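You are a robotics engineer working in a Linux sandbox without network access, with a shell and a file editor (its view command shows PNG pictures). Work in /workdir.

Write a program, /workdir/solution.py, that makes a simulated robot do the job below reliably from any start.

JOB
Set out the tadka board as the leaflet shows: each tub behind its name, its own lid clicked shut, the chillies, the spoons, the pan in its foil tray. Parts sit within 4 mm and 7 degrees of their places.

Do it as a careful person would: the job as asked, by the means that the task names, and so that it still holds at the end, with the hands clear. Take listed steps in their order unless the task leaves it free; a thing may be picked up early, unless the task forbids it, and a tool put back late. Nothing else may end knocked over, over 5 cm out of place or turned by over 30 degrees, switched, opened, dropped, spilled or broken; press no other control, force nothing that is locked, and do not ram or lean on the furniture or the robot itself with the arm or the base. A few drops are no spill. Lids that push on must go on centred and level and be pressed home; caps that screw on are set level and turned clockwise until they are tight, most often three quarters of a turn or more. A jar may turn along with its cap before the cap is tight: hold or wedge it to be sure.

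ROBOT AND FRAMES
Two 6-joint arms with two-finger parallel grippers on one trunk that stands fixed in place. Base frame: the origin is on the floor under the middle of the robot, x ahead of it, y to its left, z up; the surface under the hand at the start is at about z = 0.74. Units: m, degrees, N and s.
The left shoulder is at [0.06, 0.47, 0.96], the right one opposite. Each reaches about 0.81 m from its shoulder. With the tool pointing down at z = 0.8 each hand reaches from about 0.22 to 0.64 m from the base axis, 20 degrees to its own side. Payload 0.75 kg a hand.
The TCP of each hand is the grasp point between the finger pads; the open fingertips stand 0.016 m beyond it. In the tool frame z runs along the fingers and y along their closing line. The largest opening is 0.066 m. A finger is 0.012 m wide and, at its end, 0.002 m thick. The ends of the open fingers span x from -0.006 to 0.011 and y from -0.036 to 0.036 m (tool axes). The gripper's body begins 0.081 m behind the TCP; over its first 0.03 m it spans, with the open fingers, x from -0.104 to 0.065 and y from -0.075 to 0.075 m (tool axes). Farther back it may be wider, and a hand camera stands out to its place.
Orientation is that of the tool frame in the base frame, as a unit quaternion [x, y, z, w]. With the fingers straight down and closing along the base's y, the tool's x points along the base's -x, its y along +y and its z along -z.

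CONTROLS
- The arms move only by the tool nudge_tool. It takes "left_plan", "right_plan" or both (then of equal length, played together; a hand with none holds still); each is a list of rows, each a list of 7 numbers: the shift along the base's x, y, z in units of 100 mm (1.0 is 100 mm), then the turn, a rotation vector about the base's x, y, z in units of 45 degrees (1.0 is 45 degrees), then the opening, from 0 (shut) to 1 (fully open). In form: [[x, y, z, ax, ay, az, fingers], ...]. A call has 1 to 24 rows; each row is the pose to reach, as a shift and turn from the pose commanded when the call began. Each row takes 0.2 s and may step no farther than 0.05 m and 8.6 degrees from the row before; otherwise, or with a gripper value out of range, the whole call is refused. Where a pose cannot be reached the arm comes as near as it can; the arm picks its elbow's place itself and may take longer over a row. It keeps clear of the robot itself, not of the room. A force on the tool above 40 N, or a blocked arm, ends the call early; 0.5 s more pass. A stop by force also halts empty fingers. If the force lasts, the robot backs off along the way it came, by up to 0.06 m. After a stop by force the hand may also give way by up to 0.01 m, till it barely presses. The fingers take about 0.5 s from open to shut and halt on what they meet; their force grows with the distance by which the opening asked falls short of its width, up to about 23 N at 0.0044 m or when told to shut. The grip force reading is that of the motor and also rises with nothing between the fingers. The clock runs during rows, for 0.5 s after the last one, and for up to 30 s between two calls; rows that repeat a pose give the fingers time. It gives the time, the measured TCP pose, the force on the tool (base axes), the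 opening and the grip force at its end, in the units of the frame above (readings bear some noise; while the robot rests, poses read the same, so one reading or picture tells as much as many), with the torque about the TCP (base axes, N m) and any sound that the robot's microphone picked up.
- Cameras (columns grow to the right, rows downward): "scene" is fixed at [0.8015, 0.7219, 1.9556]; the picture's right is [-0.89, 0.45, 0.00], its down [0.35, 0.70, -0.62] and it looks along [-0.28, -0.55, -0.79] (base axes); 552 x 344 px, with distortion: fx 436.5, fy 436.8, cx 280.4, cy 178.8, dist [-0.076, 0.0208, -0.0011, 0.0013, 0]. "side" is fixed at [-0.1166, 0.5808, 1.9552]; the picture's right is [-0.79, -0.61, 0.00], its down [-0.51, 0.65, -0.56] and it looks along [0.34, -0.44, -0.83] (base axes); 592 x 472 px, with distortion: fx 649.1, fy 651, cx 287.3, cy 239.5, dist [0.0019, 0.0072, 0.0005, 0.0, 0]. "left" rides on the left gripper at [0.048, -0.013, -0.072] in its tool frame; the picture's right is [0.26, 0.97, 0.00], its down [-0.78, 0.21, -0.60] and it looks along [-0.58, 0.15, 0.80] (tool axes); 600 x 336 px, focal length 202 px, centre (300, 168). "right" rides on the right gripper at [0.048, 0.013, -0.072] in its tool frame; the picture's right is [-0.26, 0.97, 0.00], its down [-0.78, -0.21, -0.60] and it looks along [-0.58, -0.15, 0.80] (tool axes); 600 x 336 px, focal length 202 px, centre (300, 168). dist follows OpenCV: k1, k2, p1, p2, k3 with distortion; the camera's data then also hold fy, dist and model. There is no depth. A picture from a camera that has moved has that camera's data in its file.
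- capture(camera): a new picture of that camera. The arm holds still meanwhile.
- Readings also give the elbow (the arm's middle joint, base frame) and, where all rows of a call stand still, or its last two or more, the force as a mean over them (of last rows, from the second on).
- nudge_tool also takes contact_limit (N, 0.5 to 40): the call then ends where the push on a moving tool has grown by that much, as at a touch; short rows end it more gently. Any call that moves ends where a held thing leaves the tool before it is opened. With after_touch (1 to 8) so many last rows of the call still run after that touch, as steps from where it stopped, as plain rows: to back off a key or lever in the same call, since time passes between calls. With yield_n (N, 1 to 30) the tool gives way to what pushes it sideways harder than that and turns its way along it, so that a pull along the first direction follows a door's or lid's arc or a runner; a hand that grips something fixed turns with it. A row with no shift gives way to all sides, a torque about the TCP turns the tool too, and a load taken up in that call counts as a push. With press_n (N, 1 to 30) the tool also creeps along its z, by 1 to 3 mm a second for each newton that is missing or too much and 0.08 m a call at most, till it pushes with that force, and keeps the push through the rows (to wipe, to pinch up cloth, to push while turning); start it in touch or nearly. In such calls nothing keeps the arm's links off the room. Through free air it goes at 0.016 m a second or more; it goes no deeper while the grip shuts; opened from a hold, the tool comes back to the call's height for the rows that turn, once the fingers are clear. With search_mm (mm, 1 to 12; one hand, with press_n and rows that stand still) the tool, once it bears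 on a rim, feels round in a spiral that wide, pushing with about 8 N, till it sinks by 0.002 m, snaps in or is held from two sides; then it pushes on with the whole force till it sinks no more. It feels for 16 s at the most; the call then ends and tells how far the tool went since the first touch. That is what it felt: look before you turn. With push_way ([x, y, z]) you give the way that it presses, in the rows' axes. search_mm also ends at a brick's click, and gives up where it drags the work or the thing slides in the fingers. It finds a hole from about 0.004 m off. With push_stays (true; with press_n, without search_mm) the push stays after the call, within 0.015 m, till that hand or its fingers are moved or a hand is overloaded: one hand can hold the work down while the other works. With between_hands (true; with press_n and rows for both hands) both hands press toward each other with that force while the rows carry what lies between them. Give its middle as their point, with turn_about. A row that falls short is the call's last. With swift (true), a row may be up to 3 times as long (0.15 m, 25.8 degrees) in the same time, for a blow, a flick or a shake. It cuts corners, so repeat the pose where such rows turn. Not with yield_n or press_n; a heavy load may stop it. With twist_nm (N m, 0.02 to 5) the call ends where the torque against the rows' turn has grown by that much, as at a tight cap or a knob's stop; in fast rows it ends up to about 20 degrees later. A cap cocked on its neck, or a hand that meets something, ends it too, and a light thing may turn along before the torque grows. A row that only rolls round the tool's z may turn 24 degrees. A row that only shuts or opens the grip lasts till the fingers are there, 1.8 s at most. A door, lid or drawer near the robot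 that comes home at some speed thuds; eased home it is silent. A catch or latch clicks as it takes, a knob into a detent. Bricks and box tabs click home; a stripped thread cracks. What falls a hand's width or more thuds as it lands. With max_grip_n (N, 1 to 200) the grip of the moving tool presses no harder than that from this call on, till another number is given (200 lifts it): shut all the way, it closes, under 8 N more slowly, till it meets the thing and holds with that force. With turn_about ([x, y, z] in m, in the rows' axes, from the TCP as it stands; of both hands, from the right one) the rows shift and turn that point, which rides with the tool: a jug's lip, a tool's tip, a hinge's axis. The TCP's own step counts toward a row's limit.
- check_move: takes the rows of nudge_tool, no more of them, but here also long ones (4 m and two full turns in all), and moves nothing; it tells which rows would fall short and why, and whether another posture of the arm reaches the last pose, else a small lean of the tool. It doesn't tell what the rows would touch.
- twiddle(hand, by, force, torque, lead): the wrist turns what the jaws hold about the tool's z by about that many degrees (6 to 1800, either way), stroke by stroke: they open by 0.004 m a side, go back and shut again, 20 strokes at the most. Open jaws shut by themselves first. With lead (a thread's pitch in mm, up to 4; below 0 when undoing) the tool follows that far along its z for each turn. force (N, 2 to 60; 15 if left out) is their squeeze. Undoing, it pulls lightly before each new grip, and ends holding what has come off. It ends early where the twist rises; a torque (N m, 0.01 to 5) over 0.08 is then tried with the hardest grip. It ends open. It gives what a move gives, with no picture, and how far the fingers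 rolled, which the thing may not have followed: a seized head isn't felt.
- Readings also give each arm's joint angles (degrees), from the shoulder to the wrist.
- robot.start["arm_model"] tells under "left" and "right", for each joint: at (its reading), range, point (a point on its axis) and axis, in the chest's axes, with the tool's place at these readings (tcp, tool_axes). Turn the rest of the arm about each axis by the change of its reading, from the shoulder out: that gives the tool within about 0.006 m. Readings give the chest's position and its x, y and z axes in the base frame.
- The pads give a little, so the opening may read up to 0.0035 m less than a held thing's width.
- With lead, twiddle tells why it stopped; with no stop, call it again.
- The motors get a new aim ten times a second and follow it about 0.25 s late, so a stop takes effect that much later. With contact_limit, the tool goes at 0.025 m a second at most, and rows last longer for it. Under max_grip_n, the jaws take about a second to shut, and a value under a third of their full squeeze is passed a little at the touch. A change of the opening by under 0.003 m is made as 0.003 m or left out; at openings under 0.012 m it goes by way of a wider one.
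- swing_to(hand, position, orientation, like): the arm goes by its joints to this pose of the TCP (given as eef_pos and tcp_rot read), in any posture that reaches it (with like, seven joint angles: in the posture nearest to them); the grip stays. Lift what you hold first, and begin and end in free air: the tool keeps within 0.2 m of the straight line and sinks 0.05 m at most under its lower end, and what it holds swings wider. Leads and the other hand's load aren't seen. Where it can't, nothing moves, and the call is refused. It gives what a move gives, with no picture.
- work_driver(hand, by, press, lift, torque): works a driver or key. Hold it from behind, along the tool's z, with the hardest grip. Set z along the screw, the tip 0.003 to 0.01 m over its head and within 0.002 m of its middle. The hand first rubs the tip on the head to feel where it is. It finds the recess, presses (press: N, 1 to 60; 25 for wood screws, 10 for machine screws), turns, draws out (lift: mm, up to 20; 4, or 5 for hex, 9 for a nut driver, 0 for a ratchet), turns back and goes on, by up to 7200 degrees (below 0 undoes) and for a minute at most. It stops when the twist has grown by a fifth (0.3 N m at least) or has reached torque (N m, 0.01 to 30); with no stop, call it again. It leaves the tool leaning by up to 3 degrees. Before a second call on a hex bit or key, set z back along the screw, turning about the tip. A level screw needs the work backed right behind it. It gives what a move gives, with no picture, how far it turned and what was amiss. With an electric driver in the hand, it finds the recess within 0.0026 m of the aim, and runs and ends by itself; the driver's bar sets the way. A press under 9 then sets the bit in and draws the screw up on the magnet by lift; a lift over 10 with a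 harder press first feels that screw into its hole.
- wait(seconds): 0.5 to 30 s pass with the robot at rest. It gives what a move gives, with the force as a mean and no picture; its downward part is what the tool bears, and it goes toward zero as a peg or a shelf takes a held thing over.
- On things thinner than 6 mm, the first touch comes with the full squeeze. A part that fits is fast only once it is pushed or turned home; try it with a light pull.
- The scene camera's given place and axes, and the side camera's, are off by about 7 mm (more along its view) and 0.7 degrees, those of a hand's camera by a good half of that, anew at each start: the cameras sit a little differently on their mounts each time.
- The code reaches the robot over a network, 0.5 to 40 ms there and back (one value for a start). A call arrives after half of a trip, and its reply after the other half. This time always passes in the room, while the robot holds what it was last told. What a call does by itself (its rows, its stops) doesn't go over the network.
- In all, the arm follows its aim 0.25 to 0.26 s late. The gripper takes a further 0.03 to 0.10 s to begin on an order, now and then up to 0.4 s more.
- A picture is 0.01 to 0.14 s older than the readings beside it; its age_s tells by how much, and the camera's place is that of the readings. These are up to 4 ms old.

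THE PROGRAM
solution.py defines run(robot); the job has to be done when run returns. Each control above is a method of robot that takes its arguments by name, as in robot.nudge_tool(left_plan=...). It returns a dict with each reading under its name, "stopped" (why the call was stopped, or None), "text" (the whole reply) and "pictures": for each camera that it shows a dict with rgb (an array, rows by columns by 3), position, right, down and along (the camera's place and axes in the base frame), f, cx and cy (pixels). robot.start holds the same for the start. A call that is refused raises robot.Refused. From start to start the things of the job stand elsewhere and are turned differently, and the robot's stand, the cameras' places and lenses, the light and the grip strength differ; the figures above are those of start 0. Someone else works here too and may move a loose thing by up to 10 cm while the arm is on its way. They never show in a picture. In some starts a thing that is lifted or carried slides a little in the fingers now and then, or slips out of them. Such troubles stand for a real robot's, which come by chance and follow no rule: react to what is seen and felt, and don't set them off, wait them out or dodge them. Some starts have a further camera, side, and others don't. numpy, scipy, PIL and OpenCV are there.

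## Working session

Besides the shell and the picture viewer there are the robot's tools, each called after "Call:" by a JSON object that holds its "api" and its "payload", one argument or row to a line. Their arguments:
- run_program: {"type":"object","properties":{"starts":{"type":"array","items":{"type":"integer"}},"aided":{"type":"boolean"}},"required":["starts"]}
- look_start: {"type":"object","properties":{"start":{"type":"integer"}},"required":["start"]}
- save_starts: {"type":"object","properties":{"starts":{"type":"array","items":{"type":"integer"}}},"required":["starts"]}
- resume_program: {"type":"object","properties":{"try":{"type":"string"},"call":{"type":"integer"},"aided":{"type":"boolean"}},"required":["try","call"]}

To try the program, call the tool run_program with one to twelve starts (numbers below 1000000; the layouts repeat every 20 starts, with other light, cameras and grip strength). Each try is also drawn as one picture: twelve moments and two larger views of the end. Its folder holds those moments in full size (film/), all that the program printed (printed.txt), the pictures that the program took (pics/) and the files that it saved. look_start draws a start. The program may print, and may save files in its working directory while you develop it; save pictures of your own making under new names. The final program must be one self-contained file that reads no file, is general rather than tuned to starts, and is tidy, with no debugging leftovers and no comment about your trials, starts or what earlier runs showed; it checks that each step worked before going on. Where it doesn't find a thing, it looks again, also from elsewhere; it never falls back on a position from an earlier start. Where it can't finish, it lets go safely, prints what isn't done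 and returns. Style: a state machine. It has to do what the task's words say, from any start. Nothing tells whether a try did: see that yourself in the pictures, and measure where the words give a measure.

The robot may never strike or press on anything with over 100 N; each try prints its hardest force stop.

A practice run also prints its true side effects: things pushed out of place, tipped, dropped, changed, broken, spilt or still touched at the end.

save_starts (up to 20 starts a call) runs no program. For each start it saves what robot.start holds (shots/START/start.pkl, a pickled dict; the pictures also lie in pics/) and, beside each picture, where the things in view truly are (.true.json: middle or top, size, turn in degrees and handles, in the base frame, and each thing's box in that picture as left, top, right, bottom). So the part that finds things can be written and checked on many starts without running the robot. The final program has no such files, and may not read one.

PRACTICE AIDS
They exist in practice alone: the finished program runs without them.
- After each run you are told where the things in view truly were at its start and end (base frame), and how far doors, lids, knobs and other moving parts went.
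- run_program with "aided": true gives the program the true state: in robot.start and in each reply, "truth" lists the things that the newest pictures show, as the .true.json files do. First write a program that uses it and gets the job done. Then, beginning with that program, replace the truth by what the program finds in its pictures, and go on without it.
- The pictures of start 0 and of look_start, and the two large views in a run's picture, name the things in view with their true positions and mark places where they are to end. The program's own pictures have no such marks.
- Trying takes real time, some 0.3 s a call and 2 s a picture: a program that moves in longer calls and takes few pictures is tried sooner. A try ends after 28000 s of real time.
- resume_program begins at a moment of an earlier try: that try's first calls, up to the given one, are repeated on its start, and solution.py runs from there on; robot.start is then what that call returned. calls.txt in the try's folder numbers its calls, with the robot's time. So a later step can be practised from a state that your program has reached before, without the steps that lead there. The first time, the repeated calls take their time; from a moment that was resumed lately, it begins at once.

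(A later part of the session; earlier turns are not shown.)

```bash
cd /workdir; cat exp/x9.py; ls runs | tail -5; wc -l src/*.py solution.py
```

```text
def _T(s,name):
    for n,k,r in s.robot.log[::-1]:
        for t in r.get('truth') or []:
            if name in t['name']: return t
def _ft(s):
    t,b=_T(s,'foil'),_T(s,'board')
    return '%d/%d y%d'%(round(t['centre'][2]*1000-765),t['tilt'],(t['yaw']-b['yaw'])%360)
_lw=Job.lower
def _lower2(s,nudge):
    if _BACK[0]: return _lw(s,nudge)
    arm=s.transfer.arm; out=[]; mv=arm.move; t=_T(s,'foil')
    g=apply(inverse(s.held),FINGERTIP); near=unit(g*(1,1,0)); F=arm.tool@s.held; d=F[:3,:3].T@(np.array(t['centre'])-apply(F,s.part.middle))/MM
    _log('  near %d %s in-hand %.0f %.0f %.0f'%(round(math.atan2(*(s.transfer.target[:3,:3]@near)[1::-1])/DEG)%360,arm.hand,d@near,d@np.cross(UP,near),d[2]),_ft(s))
    def move(*a,**k): mv(*a,**k); out.append('%s g%.0f'%(_ft(s),arm.grip))
    arm.move=move
    try: return _lw(s,nudge)
    finally: del arm.move; _log('   ',' | '.join(out))
Job.lower=_lower2
_PS=[(270,.7,0,1.5,1),(180,.7,0,1.5,-1),(270,1.5,-2,2,1),(180,1.5,-2,2,-1),(270,.7,-3,0,1),(180,.7,-3,0,-1)]
_N=[0]; _ck=Job.check; _HOME=[]; _BACK=[False]
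def _way(s,grip):
    if _BACK[0]: return [(pose(h*MM*UP),NO_PUSH) for h in (20,10,0)]
    _,pull,pitch,h,sg=_PS[_N[0]]; near=unit(grip*(1,1,0))
    def stage(turn,tilt,shift,height,pull):
        twist=np.r_[np.cross(UP,near)*tilt*DEG,(near*shift+UP*height)*MM]
        return pose(rotation=rot_z(turn*DEG))@twisted(np.eye(4),twist,grip),pull*near
    return ([stage(0,7,-6,24,0),stage(0,7,-6,h,0),stage(0,7,0,h,pull),stage(0,pitch,0,h,pull)]
        +[stage(12*sg*(-1)**k,pitch,0,min(h,z),pull) for k,z in enumerate((6,6,5,4,3))]+[stage(8*sg,0,0,1,.2)])
Foil.way_in=_way
_fe=Planner.final_eases
def _fe2(s,goal,wanted=(True,True)):
    sides=(inverse(s.scene.board.place)@goal)[:2,:2]@unit(s.part.tools[:,:2]@np.r_[FINGERTIP,1]).T
    return _fe(s,goal,[w&(_BACK[0]|(bearings(_PS[_N[0]][0]*DEG)[:2]@sides>.99)) for w in wanted])
Planner.final_eases=_fe2
def _check(s):
    part=s.part; s.tries[part]=0; s.tries[part,State.PLAN]=0; t=_T(s,'foil'); arm=s.transfer.arm
    if not _BACK[0]: _log('  RESULT',_PS[_N[0]],len(s.robot.log),_ft(s))
    if t['tilt']>1: _ck(s)
    else: arm.set_opening(FULL_OPENING); s.look(arm)
    if any(max(q.get('left_grip_force',0),q.get('right_grip_force',0))>20 for n,k,q in s.robot.log[3:]): return State.END
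    part.done=False; _BACK[0]=not _BACK[0]; part.tight=not _BACK[0]
    part.goal=inverse(s.scene.board.place)@_HOME[0] if _BACK[0] else Foil().goal
    if _BACK[0] and _N[0]+1==len(_PS): return State.END
    _N[0]+=not _BACK[0]
    return State.CHOOSE
Job.check=_check
_ap=Job.approach
def _app(s):
    if not _HOME: _HOME.append(s.part.place.copy())
    s.part.large=not _BACK[0] and not _N[0]
    return _ap(s)
Job.approach=_app
Job.open_parts=lambda s: [s.scene.foil] if s.tries[State.RECOVER]<5 and s.scene.foil.place is not None else []
Job.inspect=lambda s: State.END
Job.bring_board=lambda s: (s.tries.update({State.BRING_BOARD:9}),State.CHOOSE)[1]
def run(robot,_r=run):
    globals()['print']=lambda *a,**k: None
    _r(robot)
_MAX=750
048_start41
049_start41
050_start41
051_start41
052_start41
   186 src/10_geometry.py
   356 src/20_vision.py
    72 src/24_gripper.py
    43 src/25_board.py
   367 src/26_things.py
   365 src/30_arm.py
    91 src/40_find.py
   140 src/45_scene.py
   145 src/50_plan.py
    82 src/55_drag.py
   444 src/60_job.py
  2474 solution.py
  4765 total
```

Call:
{"api": "resume_program", "payload": {
  "try": "015_start41",
  "call": 215,
  "aided": true
}}

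```text
start 41: the program ran to its end; ended at 510 s after 102 calls; force stops 0; side effects: td drip broken; picture: runs/053_start41/film.png
truly, at the start (base frame, m): tadka board middle [0.483, 0.03, 0.771], turned -87.0 degrees; ghee tub middle [0.607, -0.195, 0.773], turned -90.0 degrees; hing tub middle [0.527, -0.195, 0.773], turned -90.0 degrees; cumin tub middle [0.607, -0.355, 0.773], turned -90.0 degrees; mustard tub middle [0.527, -0.275, 0.773], turned -90.0 degrees; garlic tub middle [0.539, -0.364, 0.773], turned 158.0 degrees; turmeric tub middle [0.596, -0.288, 0.773], turned 118.0 degrees; large ghee spoon middle [0.609, 0.313, 0.818], turned -92.0 degrees; medium cumin spoon middle [0.61, 0.417, 0.811], turned -92.0 degrees; small hing spoon middle [0.606, 0.366, 0.806], turned -92.0 degrees; foil drip tray middle [0.505, 0.426, 0.762], turned -92.0 degrees; black tadka pan middle [0.377, 0.386, 0.77], turned -84.0 degrees; whole chilli middle [0.433, 0.294, 0.755], turned -101.0 degrees; whole chilli middle [0.485, 0.291, 0.755], turned -92.0 degrees; whole chilli middle [0.538, 0.289, 0.755], turned -83.0 degrees; yellow lid middle [0.367, -0.275, 0.755], turned 90.0 degrees
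truly, at the end (base frame, m): tadka board middle [0.406, 0.007, 0.771], turned -90.0 degrees; ghee tub middle [0.607, -0.195, 0.773], turned -90.0 degrees; hing tub middle [0.527, -0.195, 0.773], turned -90.0 degrees; cumin tub middle [0.419, -0.03, 0.776], turned -94.0 degrees; mustard tub middle [0.527, -0.275, 0.773], turned -90.0 degrees; garlic tub middle [0.539, -0.364, 0.773], turned 157.0 degrees; turmeric tub middle [0.613, -0.263, 0.773], turned 119.0 degrees; large ghee spoon middle [0.609, 0.313, 0.818], turned -92.0 degrees; medium cumin spoon middle [0.61, 0.417, 0.811], turned -92.0 degrees; small hing spoon middle [0.605, 0.366, 0.806], turned -92.0 degrees; foil drip tray middle [0.346, 0.076, 0.766], turned 23.0 degrees; black tadka pan middle [0.374, 0.395, 0.77], turned -86.0 degrees; whole chilli middle [0.458, 0.039, 0.774], turned 0.0 degrees; whole chilli middle [0.485, 0.291, 0.755], turned -92.0 degrees; whole chilli middle [0.538, 0.289, 0.755], turned -83.0 degrees; yellow lid middle [0.367, -0.275, 0.755], turned 90.0 degrees
```

```bash
cd /workdir/dev; ./lg.sh 053
```

```text
  left head 15->-90 lean 10 off 0mm 15d cpu 0.9
  refit foil tray p3 ok 0.85/287 change r[ 0. -0.  0.] s[-1.2  0.2  0.4] 
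GRASP foil tray #6 t359
  nip 4.2/0.1 4.5/0.7 3.6/3.6 3.9/2.8 3.6/3.9
  w 3.9 g 4.7
  near 273 left in-hand 2 -2 -3 29/4 y253
  lower [0. 0.] -> -0.7 r[0.3 0.3 0.5] s[ 1.5  2.4 -1.7] [4.5, -4.1, -5.2]
    7/6 y253 g4 | 8/7 y252 g4 | 7/7 y254 g5 | 0/0 y262 g4 | 1/0 y255 g5 | 1/0 y265 g4 | 1/0 y256 g5 | 1/0 y264 g5 | 1/0 y264 g3
  RESULT (270, 0.7, 0, 1.5, 1) 44 1/0 y260
  left head 75->135 lean 10 off 0mm 45d cpu 2.4
  refit foil tray p7 ok ... change r[-0.  0.  0.] s[0.  0.5 0.1] miss r[   0.     0.  -104.6] s[ 348.7 -161.7    3.9] 
GRASP foil tray #48 t425
  nip 4.2/1.1 3.9/4.4
  lower [0. 0.] -> 2.2 r[-0.1 -0.1 -0.1] s[ 0.6 -0.2  1.2] [0.3, -0.5, 1.2]
  left head 30->-180 lean 20 off 0mm 165d cpu 1.0
  refit foil tray p11 ok 0.88/85 change r[ 0. -0.  0.] s[-3.3  1.1 -0.4] 
GRASP foil tray #68 t455
  nip 3.9/1.9 3.9/1.1 3.9/0.4 3.9/0.3 2.1/30.1
  w 1.8 g 29.8
  near 180 left in-hand 6 -4 1 32/6 y120
  lower [0. 0.] -> -0.7 r[-0.3  0.2 -0.7] s[-4.2 -2.7 -1.7] [3.9, -5.2, -1.7]
    11/7 y119 g30 | 9/7 y119 g30 | 5/1 y120 g30 | 4/1 y110 g30 | 4/1 y128 g30 | 3/1 y109 g30 | 3/0 y130 g30 | 2/1 y109 g30 | 1/1 y113 g30
  RESULT (180, 0.7, 0, 1.5, -1) 101 1/0 y113
real 176s
```

```bash
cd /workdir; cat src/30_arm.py
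```

```text
# ----------------------------------------------------------------------------------------------
# The arms: where they truly are, and how to bring their soft joints to a pose.
# ----------------------------------------------------------------------------------------------
def kalman(covariance, jacobian, miss, noise):
    """The correction of a filter's state for one measurement, and the covariance after it."""
    gain = np.linalg.solve(jacobian @ covariance @ jacobian.T + noise, jacobian @ covariance).T
    keep = np.eye(len(covariance)) - gain @ jacobian
    return gain @ miss, keep @ covariance @ keep.T + gain @ noise @ gain.T


def lever(offset):
    """Carries a twist over to a point that lies this offset away."""
    matrix = np.eye(6)
    matrix[3:, :3] = np.cross(np.eye(3), offset).T
    return matrix


def read_tool(hand, reply):
    return pose(reply[hand + "_eef_pos"], Rotation.from_quat(reply[hand + "_tcp_rot"]).as_matrix())


def read_camera(picture):
    axes = np.array([picture["right"], picture["down"], picture["along"]]).T
    return pose(picture["position"], Rotation.from_matrix(axes).as_matrix())


class Calibration:
    """Learns the errors of joint readings, arm bases and camera mounts, and where the board lies."""
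    FIRST = {"left": 0, "right": 18}
    BOARD = slice(36, 39)

    def __init__(self, start):
        self.mounts = {hand: inverse(read_tool(hand, start)) @ read_camera(start["pictures"][hand])
                       for hand in SIDES}
        self.state = np.zeros(39)
        joints = np.array([0.9, 0.7, 0.7, 2.8, 1.0, 1.5]) * DEG
        base = np.r_[[0.3 * DEG] * 3, [1.5 * MM] * 3]
        mount = np.r_[[0.4 * DEG] * 3, 4 * MM, 4 * MM, 7 * MM]
        self.covariance = np.diag(np.r_[joints, base, mount, joints, base, mount, 1, 1, 1] ** 2)
        self.loosen_board(0.0)

    def errors(self, hand):
        """The joint offsets, the base's twist and the mount's twist."""
        return self.state[self.FIRST[hand]:][:18].reshape(3, 6)

    @property
    def board(self):
        x, y, yaw = self.state[self.BOARD]
        return pose([x, y, BOARD_TOP], rot_z(yaw))

    def loosen_board(self, shift, place=None):
        """Keeps what was learnt so far, but allows that the board has moved by about this much."""
        if place is not None:
            self.state[self.BOARD] = place[0, 3], place[1, 3], yaw_of(place)
        self.covariance[self.BOARD, self.BOARD] += np.diag([shift, shift, shift / 0.15]) ** 2
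        self.prior, self.information, self.sightings = self.state.copy(), np.linalg.inv(self.covariance), []

    def base(self, hand):
        return twisted(np.eye(4), self.errors(hand)[1], shoulder(hand))

    def tool(self, hand, q):
        return self.base(hand) @ forward(hand, q + self.errors(hand)[0])[0]

    def joints(self, hand, tool):
        return joints_for(hand, inverse(self.base(hand)) @ tool) - self.errors(hand)[0]

    def mount(self, hand):
        return twisted(self.mounts[hand], self.errors(hand)[2], self.mounts[hand][:3, 3])

    def camera(self, hand, q):
        return self.tool(hand, q) @ self.mount(hand)

    def camera_jacobian(self, hand, q, mount_only=False):
        tool, joints = forward(hand, q + self.errors(hand)[0])
        eye = self.camera(hand, q)[:3, 3]
        jacobian = np.zeros((6, len(self.state)))
        block = jacobian[:, self.FIRST[hand]:][:, :18]
        block[:, 12:] = np.kron(np.eye(2), tool[:3, :3])
        if not mount_only:
            block[:, :6] = lever(eye - tool[:3, 3]) @ joints
            block[:, 6:12] = lever(eye - shoulder(hand))
            jacobian[:, self.BOARD] = -lever(eye - self.board[:3, 3])[:, [3, 4, 2]]
        return jacobian

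    def doubt(self, hand, q):
        """The covariance of the camera's twist against the board."""
        jacobian = self.camera_jacobian(hand, q)
        return jacobian @ self.covariance @ jacobian.T

    def learn(self, view, fit, mount_only=False):
        """Takes in the board, or the hand's own fingers, as fitted in a view."""
        hand, q, carry = view.hand, view.q, lever(view.eye - fit.centre)
        noise = 2 * carry @ fit.covariance @ carry.T + spread(0.08 * DEG, 0.3 * MM)
        if not mount_only:
            miss = twist_between(self.camera(hand, q), self.board @ inverse(fit.place) @ view.camera)
            if miss @ np.linalg.solve(self.doubt(hand, q) + noise, miss) > 60:
                self.loosen_board(norm(miss[3:]) + 0.15 * norm(miss[:3]))
        else:
            turn = np.kron(np.eye(2), self.tool(hand, q)[:3, :3])
            noise = turn @ noise @ turn.T
        self.sightings.append((hand, q, mount_only, inverse(fit.place) @ view.camera, np.linalg.inv(noise)))
        for round_ in range(3):
            normal, pull = self.information.copy(), self.information @ (self.prior - self.state)
            for hand, q, mount_only, camera, information in self.sightings:
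                landmark = self.tool(hand, q) if mount_only else self.board
                miss = twist_between(self.camera(hand, q), landmark @ camera)
                trust = 1 / max(1.0, miss @ information @ miss / 20) if round_ else 1.0
                jacobian = self.camera_jacobian(hand, q, mount_only)
                normal += trust * jacobian.T @ information @ jacobian
                pull += trust * jacobian.T @ information @ miss
            self.covariance = np.linalg.inv(normal)
            self.state = self.state + self.covariance @ pull


class Servo:
    """Tracks the pose that an arm is told to hold, and how far each joint sags and trails behind it."""
    SAG = np.array([0.0, -1.0, -0.5, 0.0, 0.25, 0.0]) * DEG
    PLAY = np.array([0.1, 0.76, 0.47, 0.15, 0.2, 0.11]) * DEG
    STILL = 0.1 * DEG
    STIFFNESS = np.array([43.0, 265.0, 227.0, 10.0, 37.0, 10.0])

    def __init__(self, hand, q):
        self.hand = hand
        self.sag, self.play = self.SAG.copy(), self.PLAY.copy()
        self.aim = forward(hand, q + self.sag)[0]
        self.covariance = np.diag(np.r_[[0.7 * DEG] * 3, [4 * MM] * 3, 0.5 * self.PLAY, 0.2 * self.PLAY] ** 2)

    def aim_for(self, q, change):
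        """What to ask for so that the joints, moving by `change`, come to rest at q."""
        return forward(self.hand, q + self.sag + self.play * np.clip(change / self.STILL, -1, 1))[0]

    def bend(self, q, push):
        """How far the joints give when the tool pushes with this force."""
        return push @ forward(self.hand, q)[1][3:] / self.STIFFNESS

    def loosen(self, sag=0.0, aim=0.0):
        self.covariance += np.diag(np.r_[np.zeros(3), [aim] * 3, sag * self.PLAY, np.zeros(6)] ** 2)

    def lose_track(self, q):
        self.aim = forward(self.hand, q + self.sag)[0]
        self.loosen(aim=6 * MM)

    def learn(self, q, change, travel):
        """Takes in where the joints came to rest in free air after a last move by `change`."""
        self.loosen(sag=0.05 + 0.7 * math.sqrt(travel))
        lag = joints_for(self.hand, self.aim) - q - self.sag
        moved = np.abs(change) > 1.5 * self.STILL
        way = np.where(moved, np.sign(change), np.sign(lag))
        taut = moved | (np.abs(lag) > self.play)
        if np.abs(lag).max() > 4 * DEG:
            self.lose_track(q)
            return
        if not taut.any():
            return
        per_twist = np.linalg.pinv(forward(self.hand, q)[1], 0.01)
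        noise = per_twist @ spread(0.14 * DEG, 0.5 * MM) @ per_twist.T + np.eye(6) * (0.03 * DEG) ** 2
        jacobian = np.c_[-per_twist[:, :3] @ self.aim[:3, :3], -per_twist[:, 3:], np.eye(6), np.diag(way)]
        step, self.covariance = kalman(self.covariance, jacobian[taut], (lag - way * self.play)[taut],
                                       noise[np.ix_(taut, taut)])
        self.aim = pose(self.aim[:3, 3] + step[3:6], self.aim[:3, :3] @ from_rotvec(step[:3]))
        self.sag = self.sag + step[6:12]
        self.play = np.clip(self.play + step[12:], 0.4 * self.PLAY, 2 * self.PLAY)


def heading_of(hand, tool):
    """The tool's heading, counted so that the wrist needn't pass its stop between two headings."""
    x, y, _ = tool[:3, 3] - shoulder(hand)
    outward = math.atan2(y, x)
    return outward + wrap(yaw_of(tool[:3, :3] @ rot_y(math.pi)) - outward)


def between(hand, first, second, share):
    """A pose on the straight way between two, with heading and lean changing evenly."""
    headings = [heading_of(hand, tool) for tool in (first, second)]
    leans = [pose(tool[:3, 3], rot_z(-heading) @ tool[:3, :3]) for tool, heading in zip((first, second), headings)]
    middle = blend(*leans, share)
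    return pose(middle[:3, 3], rot_z(headings[0] + share * (headings[1] - headings[0])) @ middle[:3, :3])


def steps_along(hand, corners, stride):
    """Poses along the corners, at most a stride apart, that set out and arrive gently."""
    lengths = []
    for first, second in zip(corners, corners[1:]):
        turn = abs(heading_of(hand, second) - heading_of(hand, first))
        turn += abs(tilt_of(second) - tilt_of(first))
        twist = twist_between(first, second)
        lengths.append(max(norm(twist[3:]) / stride, max(turn, norm(twist[:3])) / min(6 * DEG, 5 * stride)))
    steps = []
    for first, second, length in zip(corners, corners[1:], lengths):
        count = math.ceil(length + 1) if length > 1 else 1
        pace = np.minimum(1.0, 0.5 * np.minimum(np.arange(count) + 1, count - np.arange(count)))
        steps += [between(hand, first, second, share) for share in np.cumsum(pace) / pace.sum()]
    return steps


class Setback(Exception):
    """A step has not worked."""


class Slip(Setback):
    """The held thing has shifted in the fingers, or left them."""


class Arm:
    """One arm, moved in true coordinates."""

    def __init__(self, robot, hand, calibration):
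        self.robot, self.hand, self.calibration = robot, hand, calibration
        self.sounds = []
        self.read(robot.start)
        self.servo = Servo(hand, self.q)
        self.opening = self.width

    def read(self, reply):
        side = -SIDES[self.hand]
        angles = np.radians(reply[self.hand + "_joint angles"])[[0, 1, 3, 4, 5, 6]] * [side, 1, 1, side, 1, side]
        tool, jacobian = forward(self.hand, angles)
        weights = np.r_[[0.7] * 3, [12.0] * 3]
        jacobian, miss = jacobian * weights[:, None], twist_between(tool, read_tool(self.hand, reply)) * weights
        self.q = angles + np.linalg.solve(jacobian.T @ jacobian + np.eye(6), jacobian.T @ miss)
        self.width, self.grip = reply[self.hand + "_gripper_width"], reply[self.hand + "_grip_force"]
        self.reply = reply
        if reply.get("heard"):
            self.sounds.append(str(reply["heard"]))

    def clicked(self):
        return any("snap" in sound or "click" in sound for sound in self.sounds)

    @property
    def tool(self):
        return self.calibration.tool(self.hand, self.q)

    def joints(self, tools):
        return self.calibration.joints(self.hand, np.asarray(tools))

    def can_follow(self, tools):
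        joints = self.joints(tools)
        return slack(joints).min() > 0 and np.abs(np.diff(joints, axis=0)).max(initial=0) < 40 * DEG

    def aims_along(self, tools, push=NO_PUSH):
        joints = np.vstack([self.q, self.joints(tools)])
        changes = np.diff(joints, axis=0)
        for k in range(1, len(changes)):
            changes[k] += 0.7 * np.clip(changes[k - 1], -self.servo.STILL, self.servo.STILL)
        return [self.servo.aim_for(q + self.servo.bend(q, push), change)
                for q, change in zip(joints[1:], changes)], changes[-1]

    def rows(self, aims):
        share = min(1.0, self.opening / FULL_OPENING)
        twists = [twist_between(self.servo.aim, aim) for aim in aims]
        return [np.r_[twist[3:] / 0.1, twist[:3] / (45 * DEG), share].tolist() for twist in twists]

    def send(self, aims, **options):
        """Plays the aims in as many calls as they need."""
        spaced = [self.servo.aim]
        for aim in aims:
            last, twist = spaced[-1], twist_between(spaced[-1], aim)
            count = 1 + int(max(norm(twist[:3]) / (8.4 * DEG), norm(twist[3:]) / 0.048))
            spaced += [blend(last, aim, (k + 1) / count) for k in range(count)]
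        del spaced[0]
        while spaced:
            count = min(24, len(spaced))
            while norm(to_rotvec(spaced[count - 1][:3, :3] @ self.servo.aim[:3, :3].T)) > 140 * DEG:
                count -= 1
            batch, spaced = spaced[:count], spaced[count:]
            self.read(self.robot.nudge_tool(**{self.hand + "_plan": self.rows(batch)}, **options))
            self.servo.aim = batch[-1]
            self.check_reply()

    def check_reply(self):
        why = self.reply["stopped"] or "out of reach" * ("out of reach" in self.reply["text"])
        if why:
            self.servo.lose_track(self.q)
            raise (Slip if "left the tool" in why else Setback)(why)

    def move(self, *corners, stride=0.03, free=True, push=NO_PUSH):
        """Goes along straight lines through the corners. Unless `free`, the tool may touch things."""
        before, tools = self.q, steps_along(self.hand, [self.tool, *corners], stride)
        aims, change = self.aims_along(tools, push)
        self.send(aims)
        if free:
            if len(tools) <= 2:
                change = (self.q - before) * ((self.q - before) * change > 0)
            self.servo.learn(self.q, change, np.abs(self.q - before).max())

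    def settle(self, target, sideways=0.7 * MM, height=1.2 * MM, tries=4):
        """Corrects the tool till it rests at the target, and tells whether it does."""
        for left in range(tries, -1, -1):
            miss = twist_between(self.tool, target)
            if norm(miss[3:5]) < sideways and abs(miss[5]) < height and norm(miss[:3]) < 1 * DEG:
                return True
            if left:
                self.move(target)
        return False

    def push_down(self, contact, force):
        """Presses straight down with about this force where the tool, at the pose `contact`, is borne."""
        q = self.joints(contact)
        bend = self.servo.bend(q, -force * UP)
        aim = self.servo.aim_for(q + bend, bend)
        self.send([blend(self.servo.aim, aim, 0.5), aim])

    def relax(self):
        """Asks for the pose that the tool has, so that it stops pushing on what it touches."""
        self.send([self.servo.aim_for(self.q, np.zeros(6))])

    def limber_up(self):
        """Comes away by small steps from a joint's stop or from the stretched pose."""
        tool, steps = self.tool, np.vstack([np.eye(6), -np.eye(6)[:5]]) * np.repeat([2 * DEG, 6 * MM], 3)
        for _ in range(8):
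            if slack(self.joints(tool)) < LEAST_SLACK:
                tool = max((twisted(tool, step, tool[:3, 3]) for step in steps), key=lambda to: slack(self.joints(to)))
        if slack(self.q) < LEAST_SLACK:
            self.send([self.servo.aim_for(self.joints(tool), np.zeros(6))])

    def set_opening(self, opening, rows=1, **options):
        self.opening = opening
        self.send([self.servo.aim] * rows, **options)

    def nip(self, most):
        """Closes on a thin wall by small steps till it is just held. The jaws stop up to a millimetre
        off what is asked, and nearly shut they would squeeze with their whole force."""
        opening = 4 * MM
        for attempt in range(24):
            with contextlib.suppress(Slip):
                self.set_opening((12 - attempt % 5) * MM, max_grip_n=200)
                self.set_opening(opening, rows=2)
            if self.grip > max(1.5, 3.0 - 0.15 * attempt) + np.clip(3.5 * (self.width / MM - 2.7), 0, 1):
                break
            if self.grip < 2:
                opening = max(2.5 * MM, opening - 0.4 * MM)
        with contextlib.suppress(Slip):
            self.set_opening(opening, max_grip_n=most)

    def picture(self):
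        return self.robot.capture(camera=self.hand)["pictures"][self.hand]

    def view(self, picture, q):
        """A picture that was taken at these joint angles, with the fingers left out."""
        view = View(picture, self.calibration.camera(self.hand, q), self.hand, q)
        cover_fingers(view, self.calibration.tool(self.hand, q), self.width)
        return view

    def calibrate_mount(self, pictures):
        view, fit = fit_fingers(pictures, self.calibration.mounts[self.hand])
        view.hand, view.q = self.hand, self.q
        if fit.share > 0.6:
            self.calibration.learn(view, fit, mount_only=True)


def move_together(arms, paths):
    """Takes both tools along their paths in step."""
    aims = [arm.aims_along(path)[0] for arm, path in zip(arms, paths)]
    for first in range(0, len(aims[0]), 24):
        batches = [some[first:first + 24] for some in aims]
        reply = arms[0].robot.nudge_tool(**{arm.hand + "_plan": arm.rows(batch) for arm, batch in zip(arms, batches)})
        for arm, batch in zip(arms, batches):
            arm.read(reply)
            arm.servo.aim = batch[-1]
        if reply["stopped"]:
            for arm in arms:
                arm.servo.lose_track(arm.q)
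            return
```

```bash
cd /workdir; cat src/60_job.py
```

```text
# ----------------------------------------------------------------------------------------------
# The job, as a state machine.
# ----------------------------------------------------------------------------------------------
class State(enum.Enum):
    SURVEY = "look over the table, calibrate the arms and find the things"
    BRING_BOARD = "slide the board to where both hands reach it well"
    CHOOSE = "take up the next part of the leaflet"
    FIND = "look for a part that is not where it was thought to be"
    PLAN = "choose the hand, the grasp and the way"
    APPROACH = "go over the part and look at it from close by"
    GRASP = "take the part"
    CARRY = "bring it over its place"
    SET_DOWN = "lower it into its place and let go"
    PRESS = "press a lid till it clicks"
    CHECK = "see that the part sits where it should"
    INSPECT = "look the whole board over"
    RECOVER = "come to a safe stand after a setback"
    FINISH = "take the hands away and report"
    END = "nothing more"


# Places of the right tool (x, y, z, heading, lean) that between them show its half of the table.
LOOKOUTS = ((0.37, -0.11, 1.00, 20, 10), (0.43, -0.09, 0.94, 80, 15), (0.41, -0.15, 0.93, -20, 30),
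            (0.47, -0.11, 0.93, 45, 25), (0.31, -0.33, 0.97, 0, 5), (0.42, -0.33, 0.96, 0, 15),
            (0.54, -0.33, 0.96, 0, 20), (0.51, -0.43, 0.96, 80, 15), (0.51, -0.27, 0.96, -70, 15),
            (0.55, -0.31, 0.96, 140, 5))
PARKED = (0.30, -0.40, 1.05, -20, 0)
PRESS_FORCES, PRESS_GAPE = (10, 16, 22, 28, 34), 20 * MM
NUDGES = np.array([(0, 0), (0, 1.2), (0, -1.2), (0, 2.4), (0, -2.4), (1.6, 0), (-1.6, 0), (0, 3.6), (0, -3.6)]) * MM
MOST_TRIES = 9


def mirrored(hand, x, y, z, heading, lean):
    side = -SIDES[hand]
    return pose((x, side * y, z), tool_rotation(side * heading * DEG, lean * DEG))


class Job:
    def __init__(self, robot):
        self.robot = robot
        self.calibration = Calibration(robot.start)
        self.arms = [Arm(robot, hand, self.calibration) for hand in SIDES]
        self.scene = Scene(self.calibration)
        self.part = self.transfer = self.held = self.taken = None
        self.tries = collections.Counter()

    def run(self):
        state = State.SURVEY
        while state is not State.END:
            try:
                state = getattr(self, state.name.lower())()
            except (Setback, self.robot.Refused) as setback:
                print(f"Setback on trying to {state.value} ({self.part.name if self.part else 'board'}): {setback}")
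                self.tries[State.RECOVER] += 1
                state = self.after_setback(state, setback)

    def after_setback(self, state, setback):
        if state is State.FINISH:
            return State.END
        if self.tries[State.RECOVER] > 60:
            return State.FINISH
        only_shifted = isinstance(setback, Slip) and self.held is not None and self.holds()
        return State.CARRY if only_shifted else State.RECOVER

    # Moving and looking -----------------------------------------------------------------------
    def way(self, arm, target):
        carried = [] if self.held is None else [self.part]
        load = apply(self.held, self.part.load) if carried else ()
        solids = self.scene.supports() + self.scene.obstacles(*carried)
        return route(arm, arm.tool, target, solids, max(arm.width, arm.opening), load)

    def travel(self, arm, target):
        way = self.way(arm, target)
        if way is None:
            raise Setback("there is no clear way")
        arm.move(*way, stride=0.035 if self.held is None else 0.025)

    def park(self, *arms):
        for arm in arms:
            target = mirrored(arm.hand, *PARKED)
            if norm(arm.tool[:3, 3] - target[:3, 3]) > 0.03:
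                self.travel(arm, target)

    def take_turn(self, arm):
        """Gives the table to this arm, with its fingers open."""
        self.park(*(other for other in self.arms if other is not arm))
        arm.opening = FULL_OPENING

    def look(self, arm):
        view = arm.view(arm.picture(), arm.q)
        self.scene.watch_board(view)
        return view

    def look_at(self, point, heading, distance=0.2, leans=(20, 35, 5)):
        """A view of the point from as near this heading as the nearer hand can have it: a list of one or none."""
        arm = min(self.arms, key=lambda arm: norm(point - shoulder(arm.hand))) if self.transfer is None else self.transfer.arm
        self.take_turn(arm)
        for turn, lean in itertools.product((0, 20, -20, 40, -40, 60, -60), leans):
            tool = viewpoint(point, heading + turn * DEG, lean * DEG, distance)
            if slack(arm.joints(tool)) > 12 * DEG and self.way(arm, tool):
                self.travel(arm, tool)
                return [self.look(arm)]
        return []

    def overview(self):
        """For a part too large to be seen whole from where it is taken, two views from farther off."""
        point = apply(self.part.place, 0.02 * UP)
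        outward = math.atan2(*(point - shoulder(self.transfer.arm.hand))[1::-1])
        return [view for side in (-1, 1) if self.part.large
                for view in self.look_at(point, outward + side * 45 * DEG, 0.19, (20, 30, 5))]

    def tour(self):
        """Views of the whole table, each time from somewhat other places."""
        self.tries[State.SURVEY] += 1
        offset = 0.03 * min(1, self.tries[State.SURVEY] - 1) * bearings(2.4 * self.tries[State.SURVEY])
        views = []
        for arm in sorted(self.arms, key=lambda arm: -norm(arm.tool[:3, 3] - mirrored(arm.hand, *PARKED)[:3, 3])):
            self.take_turn(arm)
            shots = []
            for lookout in LOOKOUTS:
                tool = shifted(mirrored(arm.hand, *lookout), offset)
                while slack(arm.joints(tool)) < 10 * DEG and tool[0, 3] > 0.3:
                    tool = shifted(tool, 0.01 * unit((shoulder(arm.hand) - tool[:3, 3]) * (1, 1, 0)))
                if self.way(arm, tool):
                    self.travel(arm, tool)
                    shots.append((arm.picture(), arm.q))
            if self.tries[State.SURVEY] == 1:
                arm.calibrate_mount([picture for picture, _ in shots])
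            for shot in shots:
                views.append(arm.view(*shot))
                self.scene.watch_board(views[-1])
        for view in views:
            view.camera = self.calibration.camera(view.hand, view.q)
        return views

    # Holding a part ---------------------------------------------------------------------------
    def holds(self):
        arm, part = self.transfer.arm, self.part
        least, most = max(0.4 * part.girth, part.girth - 6 * MM), min(part.gape - 4 * MM, part.girth + 9 * MM)
        return arm.grip > 0.6 and least < arm.width < most

    def way_in(self, nudge=(0.0, 0.0)):
        """The tool's poses and pushes on the held part's way into its target."""
        if not self.holds():
            raise Setback("it has slipped out")
        target = self.scene.board.place @ shifted(self.transfer.target, (*nudge, 0))
        stages, pushes = zip(*self.part.way_in(apply(inverse(self.held), FINGERTIP)))
        return target @ np.array(stages) @ inverse(self.held), np.array(pushes) @ target[:3, :3].T

    def above(self, nudge=(0.0, 0.0)):
        return self.way_in(nudge)[0][0]

    def see_held(self, lifted=True):
        """Looks how the part lies in the fingers now."""
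        arm, part = self.transfer.arm, self.part
        part.place = arm.tool @ self.held
        view = self.look(arm)
        if not part.seen_in_hand:
            return
        tool, tip = arm.tool, apply(arm.tool, FINGERTIP)
        axes = np.kron(np.eye(2), tool[:3, :3])
        slide = axes @ spread(np.array([1.2, 4, 1.2]) * DEG, np.array([3, 0.6, 3]) * MM) @ axes.T
        leeway = slide if lifted else spread(0.5 * DEG, np.array([2, 2, 0.5]) * MM)
        leeway[2, 2] += (np.ptp(part.swivels) * DEG / 15) ** 2
        fit = max((fit_outline([view], part.shape, spun(tool @ self.taken, turn * DEG, tip), leeway, tip, 20, tries=3)
                   for turn in ((0,) if lifted else part.swivels)), key=lambda fit: fit.merit)
        if fit.share > 0.6 and fit.seen > 12:
            self.held = inverse(tool) @ fit.place
            if isinstance(part, Tub):
                turn = part.label_turn(fit.place, [view], [])
                if part.legible and abs(turn) < 25 * DEG:
                    self.held = self.held @ pose(rotation=rot_z(turn))

    def lower(self, nudge):
        """Lowers the part till it is in or stands on something; gives its height over its target."""
        arm = self.transfer.arm
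        tools, pushes = self.way_in(nudge)
        sunk = 0.0
        for tool, push in zip(tools[1:], pushes[1:]):
            for _ in range(4):
                with contextlib.suppress(Slip):
                    arm.move(raised(tool, sunk), stride=0.007, free=False, push=push)
                    break
                sunk = 0.0
            if not self.holds():
                return 0.0
            over = arm.tool[2, 3] - tool[2, 3]
            if over > 8 * MM:
                break
            sunk = max(0.0, sunk - 0.7 * over)
        return arm.tool[2, 3] - tools[-1][2, 3] + self.part.drop

    def let_go(self, arm, gape):
        arm.set_opening(gape, rows=2)
        self.held = None
        self.calibration.loosen_board(0.5 * MM)
        arm.move(backed(arm.tool, 0.015), backed(arm.tool, STANDOFF), stride=0.02)

    # The states -------------------------------------------------------------------------------
    def survey(self):
        views = self.tour()
        if self.scene.board.place is None:
            return State.SURVEY if self.tries[State.SURVEY] < 3 else State.FINISH
        self.scene.search_all(views)
        self.scene.fence_off()
        return State.CHOOSE

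    def bring_board(self):
        self.tries[State.BRING_BOARD] += 1
        board, planner = self.scene.board, BoardPlanner(self.scene, self.arms)
        way = planner.way()
        grips = way and planner.grips(way)
        if not grips:
            self.tries[State.BRING_BOARD] = MOST_TRIES
            return State.CHOOSE
        grasps, way = grips
        self.take_turn(self.arms[0])
        for arm, grasp in zip(self.arms, grasps):
            arm.opening = FULL_OPENING
            self.travel(arm, backed(board.place @ grasp, STANDOFF))
            self.look(arm)
        if norm(twist_between(way[0], board.place)[3:]) > 8 * MM:
            return State.CHOOSE
        for arm, grasp in zip(self.arms, grasps):
            arm.set_opening(board.gape)
            arm.move(board.place @ grasp, stride=0.015, free=False)
            if not arm.settle(board.place @ grasp, 2.5 * MM, 3 * MM, tries=1):
                raise Setback("the fingers did not get round its wall")
        for arm in self.arms:
            arm.set_opening(0.0, rows=2, max_grip_n=30)
            if arm.width < 3 * MM:
                raise Setback("the fingers missed its wall")
        grasps = [inverse(way[0]) @ arm.tool for arm in self.arms]
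        move_together(self.arms, [np.array(way[1:]) @ grasp for grasp in grasps])
        for arm in self.arms:
            arm.relax()
        felt = blend(*(arm.tool @ inverse(grasp) for arm, grasp in zip(self.arms, grasps)), 0.5)
        self.calibration.loosen_board(8 * MM, felt)
        self.scene.board_moved(self.calibration.board)
        for arm in self.arms:
            arm.set_opening(board.gape, rows=2)
        for arm in self.arms:
            self.let_go(arm, board.gape)
            arm.set_opening(FULL_OPENING)
            self.look(arm)
        self.park(*self.arms[1:])
        self.look_at(board.place[:3, 3] + (0, 0.02, 0), -50 * DEG, 0.26)
        return State.CHOOSE

    def open_parts(self):
        """The parts of the leaflet's first unfinished step that can still be done."""
        for step in self.scene.steps:
            parts = [part for part in step if not part.done and self.tries[part] < MOST_TRIES
                     and (part.base is None or part.base.done)]
            if parts:
                return parts
        return []

    def choose(self):
        self.transfer = self.part = None
        for thing in (*self.scene.parts, self.scene.holder):
            if thing.place is None and self.tries[thing, State.FIND] < 3:
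                self.part = thing
                return State.FIND
        if self.tries[State.BRING_BOARD] < 5 and not any(part.done for part in self.scene.parts):
            return State.BRING_BOARD
        parts = self.open_parts()
        if not parts:
            return State.INSPECT
        self.part = min(parts, key=lambda part: self.tries[part, State.PLAN])
        if self.part.place is None:
            self.tries[self.part] = MOST_TRIES
            return State.CHOOSE
        return State.PLAN

    def find(self):
        thing = self.part
        self.tries[thing, State.FIND] += 1
        if thing.last_seen is not None:
            views, area = [], area_round(thing.last_seen, 0.15)
            for heading in (0, 70, -70):
                views += self.look_at(thing.last_seen, heading * DEG, 0.27)
            self.scene.search(thing, views, area)
            thing.last_seen = None
        else:
            self.scene.search_all(self.tour())
        if thing.place is not None:
            self.tries[thing, State.FIND] = 0
        return State.CHOOSE

    def plan(self):
        self.tries[self.part, State.PLAN] += 1
        if self.tries[self.part] >= MOST_TRIES or self.tries[self.part, State.PLAN] > 3 * MOST_TRIES:
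            self.tries[self.part] = MOST_TRIES
            return State.CHOOSE
        self.transfer = Planner(self.scene, self.arms, self.part).plan()
        if self.transfer is None:
            raise Setback("no grasp will do")
        return State.APPROACH

    def approach(self):
        arm, part, scene = self.transfer.arm, self.part, self.scene
        planned = part.place
        views = self.overview()
        self.take_turn(arm)
        self.travel(arm, backed(part.place @ self.transfer.grasp, STANDOFF))
        views.insert(0, self.look(arm))
        if not scene.refit(part, views):
            part.lose()
            return State.CHOOSE
        if not scene.check_neighbours(part, views[0]):
            return State.CHOOSE
        change = twist_between(planned, part.place)
        as_planned = norm(change[3:]) < 8 * MM and norm(change[:3]) < 10 * DEG
        return State.GRASP if as_planned and freedom(arm, part.place @ self.transfer.grasp) else State.PLAN

    def grasp(self):
        arm, part, grasp = self.transfer.arm, self.part, self.transfer.grasp
        self.tries[part] += 1
        tool = part.place @ grasp
        arm.set_opening(part.gape)
        arm.move(backed(tool, 0.022), tool, stride=0.015, free=False)
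        blocked = (inverse(tool) @ arm.tool)[2, 3] < -5 * MM
        if blocked or not (arm.settle(tool, 1.6 * MM, 2 * MM, 2) or arm.settle(tool, 3 * MM, 3.5 * MM, 1)):
            raise Setback("the fingers did not get round it")
        part.take(arm)
        if not self.holds():
            raise Setback("the fingers missed it")
        off = twist_between(np.eye(4), inverse(arm.tool) @ tool) * (0, 1, 0, 1, 0, 1)
        self.held = self.taken = twisted(inverse(grasp), off, np.zeros(3))
        if len(part.swivels) > 1:
            self.see_held(lifted=False)
            self.taken, part.place = self.held, arm.tool @ self.held
        self.transfer.origin = inverse(self.scene.board.place) @ part.place
        arm.sounds.clear()
        arm.move(raised(tool, 0.02), stride=0.012, free=False)
        return State.CARRY

    def carry(self):
        self.travel(self.transfer.arm, raised(self.above(), 12 * MM))
        return State.SET_DOWN

    def set_down(self):
        arm, part = self.transfer.arm, self.part
        for nudge in NUDGES:
            for _ in range(3):
                self.see_held()
                above = self.above(nudge)
                near = norm(twist_between(arm.tool, above)[3:]) < 3 * MM
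                arm.settle(above)
                if near:
                    break
            if self.lower(nudge) < 5.5 * MM:
                part.place = self.scene.board.place @ self.transfer.target
                self.let_go(arm, part.gape)
                return State.CHECK
            arm.move(above, stride=0.008, free=False)
        raise Setback("it does not go in")

    def press(self):
        arm, lid = self.transfer.arm, self.part
        self.tries[lid] += 1
        top = apply(lid.place, lid.HEIGHT * UP)
        outward = math.atan2(*(top - shoulder(arm.hand))[1::-1])
        turns, leans = np.radians(list(itertools.product((0, 20, -20), (0, 10, 20, 30, 40, 50)))).T
        tools = np.array([pose(top, tool_rotation(outward + turn, lean)) @ pose(-FINGER_EDGES[1])
                          for turn, lean in zip(turns, leans)])
        scores = ease(arm, tools, PRESS_GAPE, [], self.scene.obstacles(lid, lid.base)) * np.exp(-turns ** 2 - leans)
        if not scores.any():
            raise Setback("the fingers can't get at it")
        tool = tools[scores.argmax()]
        arm.opening = PRESS_GAPE
        self.travel(arm, raised(tool, 0.02))
        arm.settle(raised(tool, 6 * MM), 1 * MM, 2 * MM)
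        arm.move(raised(tool, -3 * MM), stride=0.006, free=False)
        for force in PRESS_FORCES:
            arm.push_down(tool, force)
            if arm.clicked():
                break
        arm.move(tool, raised(tool, 0.02), backed(tool, STANDOFF), stride=0.02, free=False)
        self.calibration.loosen_board(1 * MM)
        lid.place = raised(lid.place, -2 * MM * arm.clicked())
        return State.CHECK

    def check(self):
        arm, part, scene = self.transfer.arm, self.part, self.scene
        arm.set_opening(FULL_OPENING)
        views = [self.look(arm)]
        views = self.overview() + views
        if not scene.refit(part, views):
            part.lose()
            return State.CHOOSE
        if isinstance(part, Tub) and not part.legible and scene.on_board(part.place):
            scene.refit(part, views + self.look_at(part.centre, yaw_of(part.place) + math.pi / 2, 0.15, (30, 40, 20)))
        if not part.sits(scene.board.place, strict=self.tries[part] < 3):
            return State.PLAN
        if isinstance(part, Lid) and not arm.clicked():
            return State.PRESS if self.tries[part] < MOST_TRIES else State.CHOOSE
        part.done = True
        return State.CHOOSE

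    def inspect(self):
        scene, board = self.scene, self.scene.board.place
        views = []
        for x, y in ((0.074, -0.03), (0.074, 0.06), (-0.073, -0.07), (-0.073, 0.07)):
            views += self.look_at(apply(board, (x, y, 0.02)), yaw_of(board) + math.pi / 2, 0.2, (30, 45, 15))
        for part in scene.parts:
            if part.done:
                scene.refit(part, views)
        return State.FINISH

    def recover(self):
        part, transfer = self.part, self.transfer
        self.tries[part] += 1
        for arm in self.arms:
            arm.limber_up()
        if self.held is not None:
            if self.holds() and transfer.target is not transfer.origin:
                transfer.target = transfer.origin
                return State.CARRY
            if self.holds():
                self.lower(NUDGES[0])
            part.place, self.held = transfer.arm.tool @ self.held, None
            part.lose()
        for arm in self.arms:
            if arm.tool[2, 3] < 0.9:
                arm.relax()
                self.let_go(arm, min(FULL_OPENING, max(arm.opening, arm.width + 10 * MM)))
        return State.CHOOSE

    def finish(self):
        for arm in self.arms:
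            arm.opening = FULL_OPENING
            self.park(arm)
        return State.END


def run(robot):
    job = Job(robot)
    job.run()
    missing = [part.name for step in job.scene.steps for part in step if not part.done]
    print("Not done: " + ", ".join(missing) if missing else "The tadka board is set out.")
```

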